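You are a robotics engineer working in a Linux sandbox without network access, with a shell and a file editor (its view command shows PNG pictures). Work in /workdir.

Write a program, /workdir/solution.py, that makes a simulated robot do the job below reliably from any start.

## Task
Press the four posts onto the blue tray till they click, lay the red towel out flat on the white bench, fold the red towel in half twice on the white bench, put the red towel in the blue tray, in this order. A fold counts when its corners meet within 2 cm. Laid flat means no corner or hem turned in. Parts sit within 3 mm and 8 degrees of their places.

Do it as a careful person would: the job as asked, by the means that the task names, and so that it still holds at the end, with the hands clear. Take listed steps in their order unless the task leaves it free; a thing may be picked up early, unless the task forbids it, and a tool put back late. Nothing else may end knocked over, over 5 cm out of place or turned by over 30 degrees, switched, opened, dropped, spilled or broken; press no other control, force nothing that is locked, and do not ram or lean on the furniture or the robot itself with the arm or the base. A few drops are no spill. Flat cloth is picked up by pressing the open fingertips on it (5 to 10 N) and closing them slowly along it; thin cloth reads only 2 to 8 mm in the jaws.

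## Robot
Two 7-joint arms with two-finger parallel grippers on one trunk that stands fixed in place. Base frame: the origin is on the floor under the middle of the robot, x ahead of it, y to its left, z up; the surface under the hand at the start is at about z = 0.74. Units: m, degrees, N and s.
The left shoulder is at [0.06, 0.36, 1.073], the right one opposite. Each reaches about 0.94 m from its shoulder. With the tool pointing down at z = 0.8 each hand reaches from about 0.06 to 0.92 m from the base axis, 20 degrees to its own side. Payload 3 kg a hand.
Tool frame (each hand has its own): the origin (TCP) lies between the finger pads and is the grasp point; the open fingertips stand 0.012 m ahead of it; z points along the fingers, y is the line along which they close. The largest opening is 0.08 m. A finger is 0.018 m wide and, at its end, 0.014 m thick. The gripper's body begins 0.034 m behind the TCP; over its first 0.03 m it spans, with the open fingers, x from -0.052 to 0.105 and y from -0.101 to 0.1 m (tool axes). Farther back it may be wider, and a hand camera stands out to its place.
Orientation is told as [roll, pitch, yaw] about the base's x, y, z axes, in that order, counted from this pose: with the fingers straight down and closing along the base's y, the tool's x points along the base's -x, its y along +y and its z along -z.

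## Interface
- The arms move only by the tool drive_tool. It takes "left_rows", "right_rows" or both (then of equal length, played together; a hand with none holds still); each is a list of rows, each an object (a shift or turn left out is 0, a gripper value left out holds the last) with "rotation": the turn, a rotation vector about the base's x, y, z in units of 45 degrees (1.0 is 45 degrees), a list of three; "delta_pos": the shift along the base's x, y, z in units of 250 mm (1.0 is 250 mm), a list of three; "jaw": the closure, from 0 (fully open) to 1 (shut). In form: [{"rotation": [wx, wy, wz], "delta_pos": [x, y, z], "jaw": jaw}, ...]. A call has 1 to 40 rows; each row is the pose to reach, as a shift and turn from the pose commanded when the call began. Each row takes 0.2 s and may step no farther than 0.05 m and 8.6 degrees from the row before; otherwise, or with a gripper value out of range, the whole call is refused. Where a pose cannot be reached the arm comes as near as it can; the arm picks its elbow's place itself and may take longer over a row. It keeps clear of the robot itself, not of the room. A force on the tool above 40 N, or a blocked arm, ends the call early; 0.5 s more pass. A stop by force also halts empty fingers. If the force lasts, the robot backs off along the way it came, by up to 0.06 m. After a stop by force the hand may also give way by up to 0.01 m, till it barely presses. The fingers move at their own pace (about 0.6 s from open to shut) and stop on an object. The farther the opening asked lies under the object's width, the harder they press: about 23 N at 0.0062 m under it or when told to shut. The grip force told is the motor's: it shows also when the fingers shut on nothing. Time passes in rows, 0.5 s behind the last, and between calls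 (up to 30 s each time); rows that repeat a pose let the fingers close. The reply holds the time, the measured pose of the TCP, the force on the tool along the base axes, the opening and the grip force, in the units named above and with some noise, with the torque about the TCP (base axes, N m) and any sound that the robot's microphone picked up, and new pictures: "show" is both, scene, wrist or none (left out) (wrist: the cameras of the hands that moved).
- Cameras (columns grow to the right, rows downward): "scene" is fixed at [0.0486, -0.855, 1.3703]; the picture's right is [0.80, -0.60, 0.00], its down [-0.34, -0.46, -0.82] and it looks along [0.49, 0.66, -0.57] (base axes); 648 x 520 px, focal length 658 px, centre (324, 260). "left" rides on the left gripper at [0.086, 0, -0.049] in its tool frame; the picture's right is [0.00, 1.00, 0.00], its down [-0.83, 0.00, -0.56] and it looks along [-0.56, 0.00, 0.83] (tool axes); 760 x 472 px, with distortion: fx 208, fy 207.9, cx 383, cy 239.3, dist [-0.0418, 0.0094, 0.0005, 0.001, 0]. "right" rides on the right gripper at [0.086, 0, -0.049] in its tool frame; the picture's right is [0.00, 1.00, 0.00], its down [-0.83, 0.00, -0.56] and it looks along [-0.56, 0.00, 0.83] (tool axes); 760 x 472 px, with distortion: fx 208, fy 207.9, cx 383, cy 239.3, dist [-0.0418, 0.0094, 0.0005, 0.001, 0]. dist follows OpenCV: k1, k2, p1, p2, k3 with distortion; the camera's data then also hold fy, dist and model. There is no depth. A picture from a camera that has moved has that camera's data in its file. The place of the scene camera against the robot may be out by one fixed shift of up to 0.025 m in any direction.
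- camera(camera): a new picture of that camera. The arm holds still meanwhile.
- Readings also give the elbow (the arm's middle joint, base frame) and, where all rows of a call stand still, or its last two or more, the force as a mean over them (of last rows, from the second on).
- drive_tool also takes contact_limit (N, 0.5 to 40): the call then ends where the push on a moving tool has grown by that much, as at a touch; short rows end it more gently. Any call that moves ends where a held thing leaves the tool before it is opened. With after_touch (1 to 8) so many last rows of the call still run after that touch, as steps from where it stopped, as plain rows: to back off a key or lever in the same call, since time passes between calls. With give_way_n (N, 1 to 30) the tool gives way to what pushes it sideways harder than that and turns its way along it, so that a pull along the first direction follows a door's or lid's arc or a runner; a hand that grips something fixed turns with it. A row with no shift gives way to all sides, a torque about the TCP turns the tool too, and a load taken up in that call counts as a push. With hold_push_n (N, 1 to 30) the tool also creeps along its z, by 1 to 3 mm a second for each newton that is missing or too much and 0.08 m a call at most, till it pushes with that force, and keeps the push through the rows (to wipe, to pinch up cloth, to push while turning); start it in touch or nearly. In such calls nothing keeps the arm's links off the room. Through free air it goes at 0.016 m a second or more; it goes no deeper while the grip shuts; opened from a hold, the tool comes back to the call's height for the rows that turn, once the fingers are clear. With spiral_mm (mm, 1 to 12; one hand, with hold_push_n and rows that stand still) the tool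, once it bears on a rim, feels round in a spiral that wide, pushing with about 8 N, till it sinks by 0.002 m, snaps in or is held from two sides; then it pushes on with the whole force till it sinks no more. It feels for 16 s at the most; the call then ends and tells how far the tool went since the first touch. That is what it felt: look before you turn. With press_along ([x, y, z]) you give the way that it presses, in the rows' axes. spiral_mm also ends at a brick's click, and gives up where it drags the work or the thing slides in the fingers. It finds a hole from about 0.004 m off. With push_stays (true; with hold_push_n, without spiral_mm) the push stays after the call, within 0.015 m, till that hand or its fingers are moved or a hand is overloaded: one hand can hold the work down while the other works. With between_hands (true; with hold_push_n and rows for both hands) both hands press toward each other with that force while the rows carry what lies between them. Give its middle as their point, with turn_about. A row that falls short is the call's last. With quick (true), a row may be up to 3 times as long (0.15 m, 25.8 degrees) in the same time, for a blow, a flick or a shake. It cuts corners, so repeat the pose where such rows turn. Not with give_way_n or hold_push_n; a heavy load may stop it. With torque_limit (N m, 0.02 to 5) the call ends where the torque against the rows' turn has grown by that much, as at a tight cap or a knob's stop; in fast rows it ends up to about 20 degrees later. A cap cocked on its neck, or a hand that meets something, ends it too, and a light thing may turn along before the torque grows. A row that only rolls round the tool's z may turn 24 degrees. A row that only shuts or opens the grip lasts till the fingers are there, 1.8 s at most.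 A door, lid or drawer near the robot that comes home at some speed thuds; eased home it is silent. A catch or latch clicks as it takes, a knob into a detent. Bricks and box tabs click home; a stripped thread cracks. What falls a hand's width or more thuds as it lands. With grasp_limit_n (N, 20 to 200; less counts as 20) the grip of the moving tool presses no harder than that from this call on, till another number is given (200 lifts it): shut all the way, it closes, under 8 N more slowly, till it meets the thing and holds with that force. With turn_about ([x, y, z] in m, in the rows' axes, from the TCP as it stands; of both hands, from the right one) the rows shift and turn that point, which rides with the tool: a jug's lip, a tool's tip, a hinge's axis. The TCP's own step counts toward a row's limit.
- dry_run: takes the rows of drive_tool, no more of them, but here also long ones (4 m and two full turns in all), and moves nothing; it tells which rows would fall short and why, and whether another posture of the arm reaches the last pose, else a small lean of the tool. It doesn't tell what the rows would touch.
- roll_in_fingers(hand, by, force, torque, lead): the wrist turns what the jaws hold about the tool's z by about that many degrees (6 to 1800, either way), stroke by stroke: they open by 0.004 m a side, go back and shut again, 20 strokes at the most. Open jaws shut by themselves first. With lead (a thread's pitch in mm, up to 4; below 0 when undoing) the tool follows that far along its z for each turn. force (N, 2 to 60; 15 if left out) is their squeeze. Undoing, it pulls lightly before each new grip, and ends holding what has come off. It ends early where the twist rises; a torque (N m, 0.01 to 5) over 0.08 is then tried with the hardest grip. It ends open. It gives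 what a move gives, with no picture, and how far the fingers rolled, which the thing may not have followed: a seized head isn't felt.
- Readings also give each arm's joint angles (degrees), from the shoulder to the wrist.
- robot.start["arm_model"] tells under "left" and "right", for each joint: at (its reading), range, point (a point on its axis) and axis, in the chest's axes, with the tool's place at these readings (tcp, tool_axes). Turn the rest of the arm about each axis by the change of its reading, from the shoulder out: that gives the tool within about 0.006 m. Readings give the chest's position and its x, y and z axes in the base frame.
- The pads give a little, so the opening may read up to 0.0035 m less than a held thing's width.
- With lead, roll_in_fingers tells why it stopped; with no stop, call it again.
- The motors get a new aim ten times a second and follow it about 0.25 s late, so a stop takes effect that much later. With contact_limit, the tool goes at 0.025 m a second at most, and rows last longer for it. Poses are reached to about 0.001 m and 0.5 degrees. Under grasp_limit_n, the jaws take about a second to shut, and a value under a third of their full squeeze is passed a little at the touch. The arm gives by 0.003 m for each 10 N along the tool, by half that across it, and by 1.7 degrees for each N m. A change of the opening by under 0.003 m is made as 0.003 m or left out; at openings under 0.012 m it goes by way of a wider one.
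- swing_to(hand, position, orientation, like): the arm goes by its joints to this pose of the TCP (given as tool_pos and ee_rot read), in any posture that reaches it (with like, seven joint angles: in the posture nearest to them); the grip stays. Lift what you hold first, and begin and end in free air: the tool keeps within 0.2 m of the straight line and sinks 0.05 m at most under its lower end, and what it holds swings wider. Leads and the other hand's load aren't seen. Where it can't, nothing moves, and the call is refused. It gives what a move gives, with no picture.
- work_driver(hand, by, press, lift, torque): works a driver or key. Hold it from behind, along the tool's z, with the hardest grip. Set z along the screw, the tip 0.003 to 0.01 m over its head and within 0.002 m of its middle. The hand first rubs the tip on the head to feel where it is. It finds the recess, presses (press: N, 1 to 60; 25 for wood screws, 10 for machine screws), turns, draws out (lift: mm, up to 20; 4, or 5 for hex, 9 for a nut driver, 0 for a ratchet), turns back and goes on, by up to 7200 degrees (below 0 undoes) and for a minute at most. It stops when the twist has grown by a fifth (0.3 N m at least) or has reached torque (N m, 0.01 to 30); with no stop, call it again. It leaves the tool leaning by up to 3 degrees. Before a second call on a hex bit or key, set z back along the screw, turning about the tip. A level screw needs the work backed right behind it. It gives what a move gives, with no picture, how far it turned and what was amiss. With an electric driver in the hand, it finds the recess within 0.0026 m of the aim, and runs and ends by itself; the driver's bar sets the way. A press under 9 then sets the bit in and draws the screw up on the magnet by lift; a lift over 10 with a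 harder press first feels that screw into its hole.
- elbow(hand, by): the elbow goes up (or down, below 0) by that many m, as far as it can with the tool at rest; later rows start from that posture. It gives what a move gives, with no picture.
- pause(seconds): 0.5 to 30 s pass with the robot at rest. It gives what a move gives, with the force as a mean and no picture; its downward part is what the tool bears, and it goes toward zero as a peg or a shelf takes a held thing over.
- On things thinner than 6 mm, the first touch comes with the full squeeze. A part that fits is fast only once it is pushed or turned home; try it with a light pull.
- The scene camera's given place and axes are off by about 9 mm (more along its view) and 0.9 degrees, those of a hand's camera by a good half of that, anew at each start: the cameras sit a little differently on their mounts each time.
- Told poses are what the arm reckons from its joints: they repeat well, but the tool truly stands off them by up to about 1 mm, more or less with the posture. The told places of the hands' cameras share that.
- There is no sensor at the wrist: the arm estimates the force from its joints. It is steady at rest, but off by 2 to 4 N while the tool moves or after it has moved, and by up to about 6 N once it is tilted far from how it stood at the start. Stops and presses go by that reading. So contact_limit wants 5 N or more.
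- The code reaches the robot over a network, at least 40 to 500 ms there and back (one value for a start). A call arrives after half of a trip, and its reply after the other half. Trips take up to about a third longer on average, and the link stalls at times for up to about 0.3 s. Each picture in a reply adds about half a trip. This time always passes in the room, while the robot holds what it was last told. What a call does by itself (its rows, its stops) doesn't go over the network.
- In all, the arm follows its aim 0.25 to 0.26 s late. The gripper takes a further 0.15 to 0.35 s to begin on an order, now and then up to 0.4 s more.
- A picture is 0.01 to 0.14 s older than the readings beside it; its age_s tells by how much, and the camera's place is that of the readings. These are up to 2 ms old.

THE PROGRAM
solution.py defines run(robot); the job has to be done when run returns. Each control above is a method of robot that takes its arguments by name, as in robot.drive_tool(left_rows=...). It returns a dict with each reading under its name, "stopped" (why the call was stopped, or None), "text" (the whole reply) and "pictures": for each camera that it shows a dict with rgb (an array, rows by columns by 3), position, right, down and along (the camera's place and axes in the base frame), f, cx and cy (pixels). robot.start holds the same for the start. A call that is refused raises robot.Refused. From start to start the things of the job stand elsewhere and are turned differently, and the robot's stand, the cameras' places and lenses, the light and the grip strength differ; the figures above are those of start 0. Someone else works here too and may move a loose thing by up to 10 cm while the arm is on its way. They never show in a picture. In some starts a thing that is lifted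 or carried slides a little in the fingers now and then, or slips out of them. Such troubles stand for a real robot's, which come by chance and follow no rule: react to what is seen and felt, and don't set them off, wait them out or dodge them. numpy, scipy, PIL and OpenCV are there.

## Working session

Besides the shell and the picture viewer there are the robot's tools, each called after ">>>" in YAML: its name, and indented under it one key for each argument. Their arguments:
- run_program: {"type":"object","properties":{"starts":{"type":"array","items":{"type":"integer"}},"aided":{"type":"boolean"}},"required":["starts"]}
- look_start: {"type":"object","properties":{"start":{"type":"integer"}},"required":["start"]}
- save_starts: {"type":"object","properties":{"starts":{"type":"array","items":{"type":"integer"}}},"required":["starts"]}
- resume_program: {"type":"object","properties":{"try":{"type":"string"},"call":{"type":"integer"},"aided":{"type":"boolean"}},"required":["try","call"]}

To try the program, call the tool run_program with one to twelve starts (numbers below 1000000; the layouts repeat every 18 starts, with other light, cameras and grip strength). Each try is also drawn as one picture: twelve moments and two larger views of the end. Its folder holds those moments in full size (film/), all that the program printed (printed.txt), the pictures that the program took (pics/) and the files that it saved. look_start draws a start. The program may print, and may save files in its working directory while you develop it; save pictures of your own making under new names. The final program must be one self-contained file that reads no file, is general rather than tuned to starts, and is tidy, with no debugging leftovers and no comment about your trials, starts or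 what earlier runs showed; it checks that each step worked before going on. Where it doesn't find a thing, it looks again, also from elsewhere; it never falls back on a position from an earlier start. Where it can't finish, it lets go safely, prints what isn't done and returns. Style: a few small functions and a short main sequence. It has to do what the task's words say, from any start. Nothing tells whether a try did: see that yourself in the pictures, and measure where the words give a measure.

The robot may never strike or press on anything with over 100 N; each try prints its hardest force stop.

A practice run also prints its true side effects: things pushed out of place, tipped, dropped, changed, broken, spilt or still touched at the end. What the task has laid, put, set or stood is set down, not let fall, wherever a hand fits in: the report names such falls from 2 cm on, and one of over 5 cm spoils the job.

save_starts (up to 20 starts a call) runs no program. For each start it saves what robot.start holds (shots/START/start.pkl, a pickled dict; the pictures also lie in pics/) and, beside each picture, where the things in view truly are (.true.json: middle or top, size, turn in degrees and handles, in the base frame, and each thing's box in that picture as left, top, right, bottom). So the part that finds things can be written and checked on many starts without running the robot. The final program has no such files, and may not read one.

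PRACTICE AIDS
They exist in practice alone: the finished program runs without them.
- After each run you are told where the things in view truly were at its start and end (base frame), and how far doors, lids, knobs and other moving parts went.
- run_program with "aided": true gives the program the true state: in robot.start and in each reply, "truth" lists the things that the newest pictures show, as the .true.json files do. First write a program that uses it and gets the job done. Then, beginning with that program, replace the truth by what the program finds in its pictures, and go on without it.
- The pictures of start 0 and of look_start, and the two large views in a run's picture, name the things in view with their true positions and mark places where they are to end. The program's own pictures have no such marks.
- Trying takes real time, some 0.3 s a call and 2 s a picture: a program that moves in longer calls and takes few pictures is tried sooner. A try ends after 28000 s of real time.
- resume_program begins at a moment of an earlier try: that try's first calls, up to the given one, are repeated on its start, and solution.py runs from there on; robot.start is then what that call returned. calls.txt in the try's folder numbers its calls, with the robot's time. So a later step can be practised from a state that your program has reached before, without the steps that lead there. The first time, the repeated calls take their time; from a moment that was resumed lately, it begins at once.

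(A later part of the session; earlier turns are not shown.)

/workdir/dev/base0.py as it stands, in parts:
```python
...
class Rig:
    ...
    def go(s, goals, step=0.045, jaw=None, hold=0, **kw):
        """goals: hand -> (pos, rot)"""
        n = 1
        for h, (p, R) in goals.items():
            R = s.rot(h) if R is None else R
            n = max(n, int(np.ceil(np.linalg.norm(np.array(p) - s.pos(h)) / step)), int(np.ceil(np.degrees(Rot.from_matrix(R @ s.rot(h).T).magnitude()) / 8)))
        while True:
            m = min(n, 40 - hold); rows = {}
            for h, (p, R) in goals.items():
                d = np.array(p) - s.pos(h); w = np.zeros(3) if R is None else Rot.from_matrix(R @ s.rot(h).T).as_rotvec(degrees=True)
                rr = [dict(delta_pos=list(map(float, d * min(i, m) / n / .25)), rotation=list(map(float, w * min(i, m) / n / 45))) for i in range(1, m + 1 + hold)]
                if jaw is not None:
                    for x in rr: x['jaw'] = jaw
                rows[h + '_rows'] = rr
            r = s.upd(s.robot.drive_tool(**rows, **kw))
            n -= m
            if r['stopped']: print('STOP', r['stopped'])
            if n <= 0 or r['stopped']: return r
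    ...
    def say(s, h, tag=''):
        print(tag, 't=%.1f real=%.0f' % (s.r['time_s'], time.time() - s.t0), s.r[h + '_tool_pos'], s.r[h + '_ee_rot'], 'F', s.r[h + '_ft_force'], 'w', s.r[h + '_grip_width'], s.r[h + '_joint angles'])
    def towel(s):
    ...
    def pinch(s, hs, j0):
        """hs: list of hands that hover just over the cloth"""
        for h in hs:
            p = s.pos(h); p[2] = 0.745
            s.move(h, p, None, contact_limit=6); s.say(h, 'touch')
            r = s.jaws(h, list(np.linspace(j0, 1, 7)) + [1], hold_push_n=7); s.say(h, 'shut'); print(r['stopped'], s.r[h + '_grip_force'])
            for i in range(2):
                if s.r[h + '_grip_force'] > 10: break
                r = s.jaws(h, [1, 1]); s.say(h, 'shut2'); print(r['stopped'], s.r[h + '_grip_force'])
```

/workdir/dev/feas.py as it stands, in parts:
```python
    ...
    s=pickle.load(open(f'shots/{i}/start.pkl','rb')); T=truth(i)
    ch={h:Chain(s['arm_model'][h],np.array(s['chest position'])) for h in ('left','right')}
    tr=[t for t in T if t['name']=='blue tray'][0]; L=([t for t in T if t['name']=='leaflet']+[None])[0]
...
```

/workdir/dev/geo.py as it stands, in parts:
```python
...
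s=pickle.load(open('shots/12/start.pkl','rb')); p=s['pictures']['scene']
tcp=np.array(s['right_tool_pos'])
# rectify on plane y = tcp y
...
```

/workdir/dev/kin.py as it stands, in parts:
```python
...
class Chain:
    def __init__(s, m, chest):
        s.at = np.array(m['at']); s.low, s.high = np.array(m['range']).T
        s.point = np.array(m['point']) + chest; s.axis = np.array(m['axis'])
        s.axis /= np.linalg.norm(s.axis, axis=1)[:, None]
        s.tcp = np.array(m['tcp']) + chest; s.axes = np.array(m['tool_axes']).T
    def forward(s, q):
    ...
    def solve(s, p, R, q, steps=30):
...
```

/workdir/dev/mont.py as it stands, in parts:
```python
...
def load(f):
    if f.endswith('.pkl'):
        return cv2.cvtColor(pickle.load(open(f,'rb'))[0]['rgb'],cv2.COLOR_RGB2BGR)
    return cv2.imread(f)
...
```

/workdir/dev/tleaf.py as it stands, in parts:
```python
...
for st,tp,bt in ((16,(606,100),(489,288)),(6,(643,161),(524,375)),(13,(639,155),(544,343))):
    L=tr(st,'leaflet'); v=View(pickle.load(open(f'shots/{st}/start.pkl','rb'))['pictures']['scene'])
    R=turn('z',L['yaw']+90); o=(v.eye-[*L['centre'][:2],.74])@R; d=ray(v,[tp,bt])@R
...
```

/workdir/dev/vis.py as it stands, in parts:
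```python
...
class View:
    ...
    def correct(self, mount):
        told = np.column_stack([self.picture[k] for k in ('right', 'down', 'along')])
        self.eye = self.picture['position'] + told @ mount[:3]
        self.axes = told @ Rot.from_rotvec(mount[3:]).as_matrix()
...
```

```bash
mkdir -p /workdir/src; cd /workdir; cat > src/10_core.py <<'EOF'
"""Fit four posts to a tray, spread a towel, fold it twice and lay it in the tray.

A pose is (x, y, z, yaw, tilt): the TCP's place, the turn about the vertical and the lean about
the line along which the fingers close. Units are m, degrees, N and s.
"""
import itertools

import cv2
import numpy as np
from scipy.optimize import least_squares
from scipy.spatial.transform import Rotation
import pickle, time, traceback  # DEV

BENCH = 0.74
BENCH_DEPTH = 0.67
TRAY_HALF = np.array([0.125, 0.165])
TRAY_FLOOR, TRAY_RIM, PIN_TOP = BENCH + 0.005, BENCH + 0.016, BENCH + 0.03
PINS = np.array([(1, 1), (1, -1), (-1, -1), (-1, 1)]) * [0.1147, 0.1547]
POST_LENGTH, POST_RADIUS = 0.055, 0.0102
LEAFLET_HALF, LEAFLET_HEIGHT, LEAFLET_SLOPE = 0.21, 0.27, 57
UP = np.array([0, 0, 1.0])
T0 = time.time()  # DEV
def log(*a): print('%4.0f' % (time.time() - T0), *[np.round(x, 4).tolist() if isinstance(x, (np.ndarray, float, np.floating)) else x for x in a], file=open('log.txt', 'a'))  # DEV
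def keep(name, thing, n=[0]): n[0] += 1; pickle.dump(thing, open(f'p{n[0]:03d}_{name}.pkl', 'wb')); log('kept', n[0], name)  # DEV


class Unfinished(Exception):
    """A step of the job could not be done."""


# ---------------------------------------------------------------- geometry

def heading(yaw):
    return np.array([np.cos(np.radians(yaw)), np.sin(np.radians(yaw))])


def bearing(vector):
    return np.degrees(np.arctan2(vector[1], vector[0]))


def unit(vector):
    return vector / max(np.linalg.norm(vector), 1e-9)


def wrap(angle):
    return (angle + 180) % 360 - 180


def spin(yaw):
    """The 2 x 2 matrix of a turn in the bench's plane."""
    return np.column_stack([heading(yaw), heading(yaw + 90)])


def tool_axes(pose, roll=0):
    pose = np.asarray(pose, float)
    angles = np.stack([np.zeros(pose.shape[:-1]) + roll, pose[..., 4], pose[..., 3]], -1)
    return Rotation.from_euler('xyz', angles, degrees=True).as_matrix() * [-1, 1, -1]


def raised(pose, height):
    return np.asarray(pose, float) + [0, 0, height, 0, 0]


def densify(ways, step, turn):
    """Cut ways (count, waypoints, 5) into equally many short steps; the first pose is left out."""
    poses = []
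    for a, b in zip(ways.swapaxes(0, 1), ways.swapaxes(0, 1)[1:]):
        need = max(np.linalg.norm((b - a)[:, :3], axis=1).max() / step,
                   np.linalg.norm((b - a)[:, 3:], axis=1).max() / turn, 1)
        count = int(np.ceil(need))
        poses += [a + (b - a) * k / count for k in range(1, count + 1)]
    return np.stack(poses, 1)


# ---------------------------------------------------------------- the arms

# Spheres (x, y, z, radius in the tool's frame) that cover the hand, its camera and the wrist.
HAND = np.array([(0, y, z, r) for y in (-.078, -.04, 0, .04, .078) for z, r in ((-.056, .023), (-.082, .031))]
                + [(-.04, 0, -.067, .017), (-.04, 0, -.088, .017), (.095, 0, -.069, .019), (.06, 0, -.085, .012),
                   (0, .05, -.13, .045), (0, -.05, -.13, .045), (0, 0, -.15, .055), (0, 0, -.2, .06), (0, 0, -.25, .06)])
CAMERA = np.array([0.086, 0, -0.049])
MAX_OPENING = 0.08


class Arm:
    """One arm: its latest readings, its kinematics and the correction of its camera's mount."""

    def __init__(self, cell, name):
        model, chest = cell.robot.start['arm_model'][name], np.array(cell.robot.start['chest position'])
        self.cell, self.name, self.side = cell, name, 1 if name == 'left' else -1
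        self.zero = np.array(model['at'])
        self.low, self.high = np.array(model['range']).T + [[7], [-7]]
        self.low[3] = 38
        self.points, self.axes = np.array(model['point']) + chest, np.array(model['axis'])
        self.tcp, self.frame = np.array(model['tcp']) + chest, np.array(model['tool_axes']).T
        self.shoulder = self.points[0, :2]
        self.mount = np.zeros(6)
        self.yaw = 0.0

    def read(self, what):
        return np.array(self.cell.readings[f'{self.name}_{what}'], float)

    @property
    def pose(self):
        _, tilt, yaw = self.read('ee_rot')
        return np.array([*self.read('tool_pos'), self.yaw + wrap(yaw - self.yaw), tilt])

    @property
    def turn(self):
        return tool_axes(self.pose, self.read('ee_rot')[0])

    @property
    def other(self):
        return self.cell.right if self is self.cell.left else self.cell.left

    def forward(self, joints):
        """TCPs, tool axes, joint points and joint axes for many sets of joint angles."""
        turn, shift = np.tile(np.eye(3), (len(joints), 1, 1)), np.zeros((len(joints), 3))
        points, axes = [], []
        for point, axis, change in zip(self.points, self.axes, (joints - self.zero).T):
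            points.append(turn @ point + shift)
            axes.append(turn @ axis)
            turn = turn @ Rotation.from_rotvec(np.outer(change, axis), degrees=True).as_matrix()
            shift = points[-1] - turn @ point
        return turn @ self.tcp + shift, turn @ self.frame, np.stack(points, 1), np.stack(axes, 1)

    def inverse(self, poses, joints):
        """Joint angles for poses near those given, with the elbow kept up; and which poses are reached."""
        wanted = tool_axes(poses)
        for attempt in range(5):
            tcp, frame, points, axes = self.forward(joints)
            twist = Rotation.from_matrix(wanted @ frame.swapaxes(1, 2)).as_rotvec()
            error = np.hstack([poses[:, :3] - tcp, .25 * twist])
            if attempt == 4:
                return joints, np.linalg.norm(error, axis=1) < .003
            jacobian = np.concatenate([np.cross(axes, tcp[:, None] - points), .25 * axes], 2)
            pull = np.radians(joints)[..., None] * -.1 * np.eye(7)[2][:, None] * (attempt == 0)
            rest = error[..., None] - jacobian.swapaxes(1, 2) @ pull
            change = pull + jacobian @ np.linalg.solve(jacobian.swapaxes(1, 2) @ jacobian + 3e-4 * np.eye(6), rest)
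            joints = np.clip(joints + np.clip(np.degrees(change[..., 0]), -20, 20), self.low, self.high)

    def spheres(self, joints, poses, opening):
        """Centres and radii of spheres round the fingers, the hand and the forearm."""
        fingers = [(0, side * (opening / 2 + out), z, r) for side in (-1, 1)
                   for out, z, r in ((.007, .001, .009), (.012, -.02, .012))]
        hand = np.vstack([fingers, HAND])
        _, _, points, axes = self.forward(joints)
        wrist, elbow, across = points[:, 5], points[:, 3], .07 * axes[:, 5]
        links = [wrist, wrist + across, wrist - across, .7 * wrist + .3 * elbow, .35 * wrist + .65 * elbow, elbow]
        centres = np.hstack([poses[:, None, :3] + hand[:, :3] @ tool_axes(poses).swapaxes(1, 2), np.stack(links, 1)])
        return centres, np.r_[hand[:, 3], .085, .075, .075, .1, .09, .11]

    def rate(self, ways, opening=MAX_OPENING, alone=False):
        """Cost of each of several ways from the present pose: infinite where the arm can't follow or would touch."""
        ways = np.array([[self.pose, *way] for way in ways], float)
        joints = np.tile(self.read('joint angles'), (len(ways), 1))
        others, sizes = self.other.spheres(self.other.read('joint angles')[None], self.other.pose[None], MAX_OPENING)
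        cost, tight, strain, alive = np.zeros(len(ways)), np.ones(len(ways)), np.zeros(len(ways)), np.arange(len(ways))
        for poses in densify(ways, .06, 18).swapaxes(0, 1):
            new, reached = self.inverse(poses[alive], joints[alive])
            centres, radii = self.spheres(new, poses[alive], opening)
            gaps = self.cell.clearance(centres) - radii
            if not alone:
                apart = np.linalg.norm(centres[:, :, None] - others, axis=3) - sizes
                gaps = np.minimum(gaps, apart.min(2) - radii - .02)
            slack = np.minimum(new - self.low, self.high - new).min(1)
            cost[alive] += np.abs(new - joints[alive]).max(1) / 200
            tight[alive] = np.minimum(tight[alive], np.minimum(gaps[:, 4:14].min(1), gaps[:, 18:].min(1)))
            strain[alive] = np.maximum(strain[alive], np.maximum(1 - slack / 25, np.abs(new[:, 2]) / 30 - 1))
            joints[alive] = new
            alive = alive[reached & (gaps.min(1) > .001)]
            if not len(alive):
                break
        self.dbg = joints  # DEV
        cost += 2 * strain + 3 * np.maximum(0, 1 - tight / .04)
        return np.where(np.isin(np.arange(len(ways)), alive), cost, np.inf)

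    def choose(self, ways, extra=0, **options):
        """The best of several ways, or None if none can be followed."""
        costs = self.rate(ways, **options) + extra
        log('choose', self.name, len(ways), np.isfinite(costs).sum(), costs.min(), 'q', self.dbg[costs.argmin()].round())  # DEV
        return np.array(ways[costs.argmin()], float) if np.isfinite(costs.min()) else None

    def ways_to(self, goals, height):
        """Ways that rise to a height, cross over and come down to each goal, turning either way round."""
        here, ways = self.pose, []
        for goal in np.array(goals, float):
            for lap in (-360, 0, 360):
                goal_here = np.array([*goal[:3], here[3] + wrap(goal[3] - here[3]) + lap, goal[4]])
                if abs(goal_here[3] - here[3]) < 330:
                    ways.append([raised(here, max(0, height - here[2])),
                                 raised(goal_here, max(0, height - goal[2])), goal_here])
        return ways

    def travel(self, goals, height=BENCH + .13, **options):
        """Go to the handiest of several poses. Tells whether one could be reached."""
        for lift in (0, .1, .2):
            way = self.choose(self.ways_to(goals, height + lift))
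            if way is not None:
                return not self.move(way, **options)['stopped']
        return False

    def move(self, way, **options):
        return self.cell.drive({self: way}, **options)

    def set_jaws(self, openings, **options):
        rows = [{'jaw': float(1 - opening / MAX_OPENING)} for opening in openings]
        return self.cell.call('drive_tool', **{f'{self.name}_rows': rows}, **options)

    def look(self):
        picture = self.cell.call('camera', camera=self.name)['pictures'][self.name]
        keep(self.name, (picture, self.cell.readings.get('truth'), self.mount, self.pose))  # DEV
        return View(picture, self.mount)

    def look_at(self, spot, distance, yaws=(0,), tilts=(15, 0, -15, -30)):
        """A picture of a spot on the bench, from as steep above as the arm can manage; or None."""
        for tilt in tilts:
            goals = []
            for yaw in yaws:
                axes = tool_axes([0, 0, 0, yaw, tilt])
                eye = np.array([*spot, BENCH]) - distance * axes @ [-.36, 0, .93]
                goals.append([*(eye - axes @ CAMERA), yaw, tilt])
            if self.travel(goals):
                return self.look()
        return None


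class Cell:
    """The robot and what is known of the things round it."""

    def __init__(self, robot):
        self.robot, self.readings = robot, dict(robot.start)
        self.left, self.right = Arm(self, 'left'), Arm(self, 'right')
        self.tray = self.leaflet = self.front = self.end = None
        self.loose, self.fitted = [], []

    def call(self, control, **arguments):
        reply = getattr(self.robot, control)(**arguments)
        self.readings.update(reply)
        if control != 'camera':  # DEV
            for arm in (self.left, self.right):  # DEV
                if f'{arm.name}_rows' in arguments: log('  t', reply['time_s'], arm.name, arm.pose, 'F', arm.read('ft_force'), 'w', arm.read('grip_width'), arm.read('grip_force'), 'q', arm.read('joint angles').round())  # DEV
            extra = [l for l in reply['text'].split('\n') if not l.startswith(('left', 'right', 'chest', 'time_s'))]  # DEV
            if extra: log('     ', extra)  # DEV
        return reply

    def drive(self, ways, speed=.22, opening=None, **options):
        """Move one arm or both through their waypoints; stops early where a call is stopped."""
        arms = list(ways)
        paths = densify(np.array([[arm.pose, *ways[arm]] for arm in arms], float), speed * .2, 8)
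        while True:
            turned = np.abs(paths[:, :40, 3] - [[arm.pose[3]] for arm in arms]).max(0)
            count = max(1, np.cumprod(turned < 160).sum())
            rows = {}
            for arm, path in zip(arms, paths[:, :count]):
                turns = Rotation.from_matrix(tool_axes(path) @ arm.turn.T).as_rotvec(degrees=True) / 45
                shifts = (path[:, :3] - arm.pose[:3]) / .25
                jaw = {} if opening is None else {'jaw': float(1 - opening / MAX_OPENING)}
                rows[f'{arm.name}_rows'] = [{'delta_pos': s.tolist(), 'rotation': t.tolist(), **jaw}
                                            for s, t in zip(shifts, turns)]
                arm.yaw = (arm.pose[3] + path[-1, 3]) / 2
            reply = self.call('drive_tool', **rows, **options)
            for arm in arms:
                arm.yaw = arm.pose[3]
            paths = paths[:, count:]
            if reply['stopped'] or not paths.shape[1]:
                return reply
            if any(np.linalg.norm(path[0, :3] - arm.pose[:3]) > .049 for arm, path in zip(arms, paths)):
                return {**reply, 'stopped': 'the arm fell short'}

    def pins(self):
        return self.tray[:2] + PINS @ spin(self.tray[2]).T

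    def beside_tray(self, spots):
        """How far spots lie outside the tray's outline (below 0 inside)."""
        return (np.abs((spots - self.tray[:2]) @ spin(self.tray[2])) - TRAY_HALF).max(-1)

    def clearance(self, points):
        """Distance of points from the bench, the walls and the rigid things on the bench."""
        spots, z = points[..., :2], points[..., 2]
        gaps = [z - BENCH]
        if self.front is not None:
            gaps += [self.front + BENCH_DEPTH - spots[..., 0], self.end - spots[..., 1]]
        if self.tray is not None:
            outside = self.beside_tray(spots)
            gaps += [np.hypot(np.maximum(np.abs(outside + .002) - .002, 0), np.maximum(z - TRAY_RIM, 0)),
                     np.maximum(outside, z - TRAY_FLOOR)]
            for index, pin in enumerate(self.pins()):
                top, radius = (TRAY_RIM + .047, .011) if index in self.fitted else (PIN_TOP - .008, .009)
                gaps.append(np.hypot(np.linalg.norm(spots - pin, axis=-1), np.maximum(z - top, 0)) - radius)
        if self.leaflet is not None:
            behind, aside = np.moveaxis((spots - self.leaflet[:2]) @ spin(self.leaflet[2]), -1, 0)
            face = np.stack([z - BENCH, -behind], -1) @ heading(LEAFLET_SLOPE)
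            gaps.append(np.maximum.reduce([face, np.abs(aside) - LEAFLET_HALF, z - BENCH - LEAFLET_HEIGHT]) - .004)
        for post in self.loose:
            along, across = np.moveaxis((spots - post[:2]) @ spin(post[2]), -1, 0)
            gaps.append(np.sqrt(np.maximum(np.abs(along) - .02, 0) ** 2 + across ** 2 + (z - BENCH - .01) ** 2) - .011)
        return np.minimum.reduce(gaps)


EOF
cat > src/20_vision.py <<'EOF'
# ---------------------------------------------------------------- pictures

class View:
    """A white-balanced picture and the camera that took it."""

    def __init__(self, picture, mount=np.zeros(6)):
        self.picture = picture
        rgb = cv2.GaussianBlur(picture['rgb'].astype(np.float32), (0, 0), .6) + 1
        grey = rgb[(rgb.min(2) > .65 * rgb.max(2)) & (rgb[..., 1] > 60)]
        self.rgb = rgb / np.median(grey / grey[:, 1:2], 0) if len(grey) else rgb
        self.lens = np.array([[picture['f'], 0, picture['cx']], [0, picture.get('fy', picture['f']), picture['cy']],
                              [0, 0, 1]], float)
        self.distortion = np.array(picture.get('dist', np.zeros(5)), float)
        self.correct(mount)

    def correct(self, mount):
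        """Place the camera by its told pose and a correction (shift, turn) in its own axes."""
        told = np.column_stack([self.picture[key] for key in ('right', 'down', 'along')])
        self.eye = self.picture['position'] + told @ mount[:3]
        self.axes = told @ Rotation.from_rotvec(mount[3:]).as_matrix()

    def pixels(self, points):
        local = (np.asarray(points) - self.eye) @ self.axes
        x, y = np.moveaxis(local[..., :2] / np.maximum(local[..., 2:], 1e-3), -1, 0)
        k1, k2, p1, p2, _ = self.distortion
        square = x * x + y * y
        gain = 1 + k1 * square + k2 * square ** 2
        bent = np.stack([x * gain + 2 * p1 * x * y + p2 * (square + 2 * x * x),
                         y * gain + 2 * p2 * x * y + p1 * (square + 2 * y * y)], -1)
        return bent * np.diag(self.lens)[:2] + self.lens[:2, 2]

    def spots(self, pixels, z=BENCH):
        """Where the rays through pixels meet the level z."""
        flat = cv2.undistortPoints(np.reshape(pixels, (-1, 1, 2)).astype(float), self.lens, self.distortion)[:, 0]
        rays = np.c_[flat, np.ones(len(flat))] @ self.axes.T
        return self.eye[:2] + rays[:, :2] * (z - self.eye[2]) / np.minimum(rays[:, 2:], -1e-3)

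    def sample(self, points):
        """The colours at a grid (rows, columns, 3) of points; 0 outside the picture."""
        return cv2.remap(self.rgb, self.pixels(points).astype(np.float32), None, cv2.INTER_LINEAR)

    def mask(self, colour):
        """Where a colour shows, at twice the picture's size."""
        r, g, b = np.moveaxis(cv2.resize(self.rgb, None, fx=2, fy=2), -1, 0)
        if colour == 'yellow':
            return ((g - b > .3 * g) & (g > .62 * r) & (r > 25) & (r > .95 * g)).astype(np.uint8)
        return ((b - r > .27 * b) & (b > 1.12 * g) & (b > 18)).astype(np.uint8)

    def outlines(self, colour, least=25):
        found = cv2.findContours(self.mask(colour), cv2.RETR_EXTERNAL, cv2.CHAIN_APPROX_NONE)[0]
        return [outline[:, 0] / 2 - .25 for outline in found if cv2.contourArea(outline) >= 4 * least]

    def holds(self, outline):
        return outline.min() > 1 and (outline.max(0) < np.array(self.rgb.shape[1::-1]) - 2).all()


def box_round(spots):
    """Middle, long side, short side and direction of the long side of the least rectangle round spots."""
    middle, (a, b), yaw = cv2.minAreaRect((1000 * spots).astype(np.float32))
    return np.array(middle) / 1000, max(a, b) / 1000, min(a, b) / 1000, yaw + 90 * (b > a)


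def area_of(spots):
    return cv2.contourArea((1000 * spots).astype(np.float32)) / 1e6


def rings(profile, angles=range(0, 360, 15)):
    """Points on circles (place along x, radius) about the x axis; angles count from the top."""
    return np.array([[(x, *(radius * heading(angle))[::-1]) for angle in angles] for x, radius in profile])


# A post's surface, with its socket toward +x.
POST = rings([(POST_LENGTH / 2, POST_RADIUS)] + [(-POST_LENGTH / 2 + .006 * (1 - heading(a)[1]), POST_RADIUS * heading(a)[0])
                                                 for a in (0, 20, 40, 60, 75, 90)]).reshape(-1, 3)
FAN = np.column_stack([heading(angle) for angle in range(0, 360, 15)])


def lying(post, points=POST, floor=BENCH):
    """Points of a post that lies at (x, y, direction of its socket), in the base frame."""
    return np.concatenate([points[..., :2] @ spin(post[2]).T + post[:2], points[..., 2:] + floor + POST_RADIUS], -1)


def overhang(view, outline, points):
    """By how many pixels the picture of a convex body stands out over an outline, in each direction."""
    return (view.pixels(points) @ FAN).max(0) - (outline @ FAN).max(0)


def socket_signs(view, post, floor):
    """How dark the picture is where this post would have its ring and its hole."""
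    across = (view.eye[:2] - post[:2]) @ heading(post[2] + 90)
    facing = int(bearing([view.eye[2] - floor, across]))
    skin = rings([(x, POST_RADIUS) for x in np.arange(.005, .0181, .0005)], range(facing - 40, facing + 41, 8))
    shade = view.sample(lying(post, skin, floor))[..., 0].mean(1) + 1
    ring = (1 - 2 * shade[5:-5] / (shade[:-10] + shade[10:])).max()
    face = lying(post, rings([(POST_LENGTH / 2, .002)]), floor)
    faces_camera = unit(view.eye - face[0, 0])[:2] @ heading(post[2]) > .25
    return ring + faces_camera * max(0, .7 - view.sample(face)[..., 0].mean() / np.median(shade))


def find_posts(cell, view):
    """The posts that lie in full view, as (pose, outline, how sure its direction is)."""
    found = []
    for outline in filter(view.holds, view.outlines('yellow')):
        middle, length, _, yaw = box_round(view.spots(outline, BENCH + POST_RADIUS))
        if not .04 < length < .11:
            continue
        floor = floor_at(cell, middle)
        fits = [least_squares(lambda post: overhang(view, outline, lying(post, floor=floor)), [*middle, yaw + flip],
                              x_scale=[.001, .001, 3], max_nfev=12) for flip in (0, 180)]
        signs = [socket_signs(view, fit.x, floor) for fit in fits]
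        best = fits[int(np.argmax(signs))]
        size = np.linalg.norm(np.ptp(outline, axis=0))
        on_pin = cell.tray is not None and np.linalg.norm(cell.pins() - best.x[:2], axis=1).min() < .03
        if best.fun.std() < .3 + .022 * size and abs(best.fun.mean()) < .6 + .03 * size and not on_pin:
            found.append((best.x, outline, abs(signs[0] - signs[1])))
    return found


def floor_at(cell, spot):
    return TRAY_FLOOR if cell.tray is not None and cell.beside_tray(spot) < 0 else BENCH


def find_tray(view):
    """The tray's middle and the direction of its short sides, or None."""
    for outline in sorted(view.outlines('blue', 800), key=len, reverse=True):
        spots = view.spots(outline, TRAY_RIM - .004)
        middle, length, width, yaw = box_round(spots)
        if np.abs([width, length] - 2 * TRAY_HALF).max() < .028 and area_of(spots) > .75 * length * width:
            return np.array([*middle, yaw + 90])
    return None


def find_leaflet(view):
    """The middle of the leaflet's foot and the way it leans, from the two blue figures low on it; or None."""
    figures = []
    for outline in filter(view.holds, view.outlines('blue', 80)):
        spots = view.spots(outline, BENCH + .055)
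        if .004 < area_of(spots) < .04:
            moments = cv2.moments(outline.astype(np.float32))
            figures.append(view.spots([moments['m10'] / moments['m00'], moments['m01'] / moments['m00']], BENCH + .055)[0])
    for left, right in sorted(itertools.permutations(figures, 2), key=lambda pair: pair[0][0] + pair[1][0]):
        yaw = wrap(bearing(left - right) - 90)
        if abs(np.linalg.norm(left - right) - .202) < .018 and abs(yaw) < 30:
            return np.array([*((left + right) / 2 - .035 * heading(yaw)), yaw])
    return None


def level_grid(xs, ys, z=BENCH):
    return np.stack(np.meshgrid(xs, ys, [z], indexing='ij'), -1)[:, :, 0]


def find_front(view, y):
    """The x of the bench's front edge near y: the first long, sharp step from the dark floor to the bright top."""
    xs = np.arange(.2, .62, .002)
    shade = np.log(view.sample(level_grid(xs, np.arange(y - .25, y + .25, .004)))[..., 1] + 5)
    smooth = cv2.blur(shade, (9, 3))
    grain = cv2.blur(np.abs(shade - cv2.blur(shade, (5, 5))), (9, 3))
    plain = np.median(smooth - 8 * grain, axis=1)
    seen = np.median(shade, axis=1) > np.log(6)
    return xs[4 + np.argmax((plain[8:] - plain[:-8]) * seen[:-8])]


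def find_pin(view, guess):
    """The place of the bare pin nearest to a guess: a grey island in the blue. Or None."""
    outlines, family = cv2.findContours(view.mask('blue'), cv2.RETR_CCOMP, cv2.CHAIN_APPROX_NONE)
    found = []
    for outline, (_, _, _, parent) in zip(outlines, family[0] if outlines else []):
        if parent >= 0 and len(outline) > 12:
            middle, length, width, _ = box_round(view.spots(outline[:, 0] / 2 - .25, (TRAY_RIM + PIN_TOP) / 2 - .001))
            if .005 < width < .013 and length < .02 and np.linalg.norm(middle - guess) < .025:
                found.append(middle)
    return min(found, key=lambda pin: np.linalg.norm(pin - guess), default=None)


def calibrate(cell, views):
    """Correct the mounts of the hands' cameras so that all their views agree on where the posts lie."""
    arms = list(views)
    sights = [(arms.index(arm), view, *sight) for arm in arms for view in views[arm] for sight in find_posts(cell, view)]
    posts, matched = [], []
    for camera, view, post, outline, _ in sorted(sights, key=lambda sight: -sight[4]):
        gaps = [np.linalg.norm(post[:2] - known[:2]) for known in posts]
        if min(gaps, default=1) > .03:
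            posts.append(post)
            gaps.append(0)
        matched.append((camera, view, int(np.argmin(gaps)), outline))

    def errors(x):
        parts = [x[:12] / np.tile([.004, .004, .006, .006, .006, .006], 2)]
        for camera, view, index, outline in matched:
            view.correct(x[6 * camera:6 * camera + 6])
            ahead, behind = overhang(view, outline, lying(x[12 + 3 * index:15 + 3 * index])).reshape(2, -1)
            parts += [ahead - behind, .2 * (ahead + behind - np.mean(ahead + behind))]
        return np.concatenate(parts)

    scale = np.r_[np.tile([.001] * 3 + [.003] * 3, 2), np.tile([.001, .001, 3], len(posts))]
    x = least_squares(errors, np.r_[np.zeros(12), np.ravel(posts)], loss='soft_l1', x_scale=scale, max_nfev=25).x
    for camera, arm in enumerate(arms):
        arm.mount = x[6 * camera:6 * camera + 6]
        for view in views[arm]:
            view.correct(arm.mount)
    counts = np.bincount([index for _, _, index, _ in matched], minlength=len(posts))
    log('calibrated', x[:12], counts, x[12:].reshape(-1, 3))  # DEV
    return [x[12 + 3 * index:15 + 3 * index] for index in np.argsort(-counts)[:4] if counts[index] > 1]


EOF
cat > dev/tvis.py <<'EOF'
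import sys,glob,json
exec(open('src/10_core.py').read()+open('src/20_vision.py').read())
log=lambda *a:None
np.set_printoptions(precision=3,suppress=True,linewidth=200)
def tr(st,name):
    for c in ('scene','right','left'):
        T=[t for t in json.load(open(f'shots/{st}/pics/000_{c}.true.json'))['things'] if t['name']==name]
        if T: return T
class C: tray=None
for st in [0,2,4,5,7,10,14,16]:
    x=np.load(f'runs/004_start{st}/mount.npy'); TP=np.array([[*t['centre'][:2],t['yaw']+180] for t in tr(st,'yellow post')])
    line=''
    for f in sorted(glob.glob(f'runs/004_start{st}/p*.pkl')):
        h=int('left' not in f); v=View(pickle.load(open(f,'rb'))[0],x[6*h:6*h+6])
        for p,o,s in find_posts(C,v):
            k=np.linalg.norm(TP[:,:2]-p[:2],axis=1).argmin()
            line+=' %s%.2f'%('FALSE' if np.linalg.norm(TP[k,:2]-p[:2])>.01 else 'FLIP' if abs(wrap(p[2]-TP[k,2]))>90 else '',s)
        line+=' |'
        if 'p001' in f or 'p002' in f: print('   front',find_front(v,v.eye[1]+.2*(2*h-1)),tr(st,'white bench')[0]['top'][0]-.338)
    print(st,line)
for st in range(18):
    s=pickle.load(open(f'shots/{st}/start.pkl','rb')); T=tr(st,'blue tray')[0]; L=tr(st,'leaflet')
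    print(st,T['centre'][:2],T['yaw']%180,[find_tray(View(s['pictures'][c])) for c in ('scene','left','right')],'L',L and (round(L[0]['centre'][0]-.095,3),L[0]['centre'][1],L[0]['yaw']+90),find_leaflet(View(s['pictures']['right'])))
EOF
python3 dev/tvis.py
```

```text
   front 0.25800000000000006 0.25499999999999995
   front 0.25800000000000006 0.25499999999999995
0  0.02 0.51 0.01 0.04 | 0.16 0.00 0.16 0.02 | 0.06 0.04 0.04 0.08 | 0.02 0.05 0.08 0.07 | 0.02 FLIP0.01 0.05 0.04 | 0.05 0.05 0.03 0.09 | 0.00 0.05 0.08 0.06 | 0.02 0.00 0.01 0.05 | | 0.12 |
   front 0.25400000000000006 0.25499999999999995
   front 0.25400000000000006 0.25499999999999995
2  0.00 0.54 0.02 | 0.00 0.00 0.00 0.02 | FALSE0.00 0.00 0.00 0.07 0.65 | 0.02 0.03 0.48 | FALSE0.01 0.00 0.24 0.00 0.51 | 0.06 | |
   front 0.3080000000000001 0.305
   front 0.3040000000000001 0.305
4  0.02 0.60 | 0.18 0.01 0.01 0.00 | 0.02 0.29 0.02 0.33 | 0.25 0.01 0.06 | 0.03 0.02 0.05 | 0.02 0.20 0.06 0.31 | 0.24 0.02 0.06 | 0.00 0.03 0.02 | FLIP0.06 0.00 0.01 | 0.05 0.05 0.03 |
   front 0.25400000000000006 0.25499999999999995
   front 0.25400000000000006 0.25499999999999995
5  0.21 0.01 0.00 0.52 | 0.01 0.01 0.17 0.00 | 0.31 0.03 0.02 0.04 | 0.01 0.17 0.05 0.04 | 0.09 0.02 0.02 0.01 | 0.34 0.04 0.03 0.03 | 0.03 0.31 0.05 0.03 | 0.17 0.01 0.02 0.01 | 0.00 | |
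   front 0.44600000000000023 0.455
   front 0.44800000000000023 0.455
7  0.32 FLIP0.00 0.31 | 0.00 0.01 0.01 | 0.02 0.06 0.01 0.04 | 0.00 0.06 0.07 0.06 | FALSE0.01 0.04 0.05 0.02 0.08 | FALSE0.01 0.00 0.04 0.06 0.08 | 0.02 0.02 0.03 0.03 | 0.04 | 0.06 |
   front 0.4000000000000002 0.40499999999999997
   front 0.4000000000000002 0.40499999999999997
10  0.39 0.00 0.01 | 0.20 | 0.02 0.02 0.02 0.03 | 0.02 0.02 0.03 0.07 | 0.02 0.02 0.04 0.05 | 0.03 FALSE0.01 0.03 0.05 0.07 | 0.02 0.03 0.03 0.02 | | 0.09 |
   front 0.4000000000000002 0.40499999999999997
   front 0.4000000000000002 0.40499999999999997
14  0.00 0.00 0.50 | 0.15 FLIP0.00 | FALSE0.01 0.01 0.62 0.08 0.09 | FALSE0.01 0.04 0.05 0.06 | FALSE0.01 0.01 0.61 0.03 0.09 | FALSE0.01 0.05 0.05 0.04 | 0.02 0.01 0.04 0.41 | 0.05 | 0.00 |
   front 0.35400000000000015 0.3549999999999999
   front 0.35400000000000015 0.3549999999999999
16  0.30 0.18 0.00 0.12 | 0.03 0.03 | FALSE0.01 0.18 0.03 0.05 0.09 | FALSE0.01 0.04 0.20 0.06 0.05 | 0.02 0.02 0.02 0.01 | 0.20 0.03 0.05 0.09 | FALSE0.01 0.02 0.20 0.08 0.06 | | |
0 [0.511, -0.421] 99.0 [array([ 0.53 , -0.419, 99.544]), None, array([ 0.511, -0.415, 99.22 ])] L (0.724, -0.322, 2.0) [ 0.723 -0.322  3.247]
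1 [0.63, -0.227] 88.0 [array([ 0.63 , -0.205, 90.34 ]), array([  0.621,  -0.233, 268.643]), array([  0.636,  -0.227, 268.244])] L (0.819, -0.182, 1.0) [ 0.825 -0.185  1.858]
2 [0.485, 0.024] 91.0 [array([ 0.503,  0.025, 90.458]), array([ 0.482,  0.03 , 90.786]), array([ 0.483,  0.019, 90.533])] L (0.709, 0.18, -7.0) [ 0.701  0.183 -4.697]
3 [0.475, -0.282] 102.0 [array([  0.497,  -0.276, 100.928]), None, array([  0.483,  -0.288, 102.167])] L (0.688, -0.176, 1.0) [ 0.703 -0.183  3.167]
4 [0.602, -0.193] 177.0 [array([  0.628,  -0.187, 176.985]), array([  0.596,  -0.199, 176.896]), array([  0.602,  -0.189, 177.539])] L (0.778, -0.108, -1.0) [ 0.774 -0.106  0.024]
5 [0.454, -0.268] 75.0 [array([  0.451,  -0.246, 253.508]), None, array([  0.454,  -0.267, 254.504])] L (0.717, -0.201, 1.0) [ 0.711 -0.206  2.128]
6 [0.546, -0.253] 153.0 [array([  0.564,  -0.264, 152.755]), None, None] L (0.767, -0.126, -3.0) [ 0.773 -0.126 -2.068]
7 [0.714, -0.243] 92.0 [array([ 0.714, -0.243, 92.053]), array([ 0.715, -0.253, 92.134]), array([ 0.723, -0.248, 92.702])] L None [ 0.945 -0.2    5.382]
8 [0.63, -0.268] 93.0 [array([ 0.638, -0.266, 93.586]), array([ 0.628, -0.27 , 93.36 ]), array([ 0.634, -0.268, 93.701])] L (0.824, -0.168, -1.0) [ 0.833 -0.167  1.789]
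9 [0.524, -0.426] 154.0 [array([  0.491,  -0.432, 154.933]), None, array([  0.522,  -0.437, 154.166])] L None [ 0.785 -0.289 -1.057]
10 [0.635, -0.325] 60.0 [array([  0.637,  -0.317, 239.834]), array([  0.627,  -0.313, 240.236]), array([  0.64 ,  -0.319, 240.157])] L None [ 0.867 -0.239  2.094]
11 [0.684, -0.304] 2.0 [array([  0.668,  -0.322, 181.54 ]), None, array([  0.683,  -0.306, 181.798])] L None None
12 [0.601, -0.223] 99.0 [array([ 0.599, -0.21 , 98.504]), array([ 0.598, -0.215, 99.178]), array([ 0.595, -0.235, 99.147])] L (0.803, -0.166, 1.0) [ 0.794 -0.182  2.375]
13 [0.495, -0.339] 66.0 [array([  0.502,  -0.351, 246.417]), None, array([  0.499,  -0.342, 246.143])] L (0.724, -0.189, 2.0) [ 0.727 -0.197  3.908]
14 [0.639, -0.307] 178.0 [None, array([  0.633,  -0.31 , 178.195]), array([  0.641,  -0.311, 177.529])] L (0.804, -0.174, 1.0) None
15 [0.61, -0.356] 126.0 [array([  0.629,  -0.339, 126.43 ]), None, array([  0.61 ,  -0.352, 126.628])] L (0.864, -0.183, 4.0) [ 0.861 -0.186  5.236]
16 [0.584, -0.361] 22.0 [array([  0.61 ,  -0.336, 202.799]), None, array([  0.585,  -0.361, 202.32 ])] L (0.83, -0.126, -2.0) [ 0.835 -0.123 -0.092]
17 [0.525, -0.329] 81.0 [array([  0.531,  -0.341, 261.371]), array([  0.531,  -0.334, 260.929]), None] L (0.782, -0.241, 1.0) [ 0.782 -0.239  2.783]
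```

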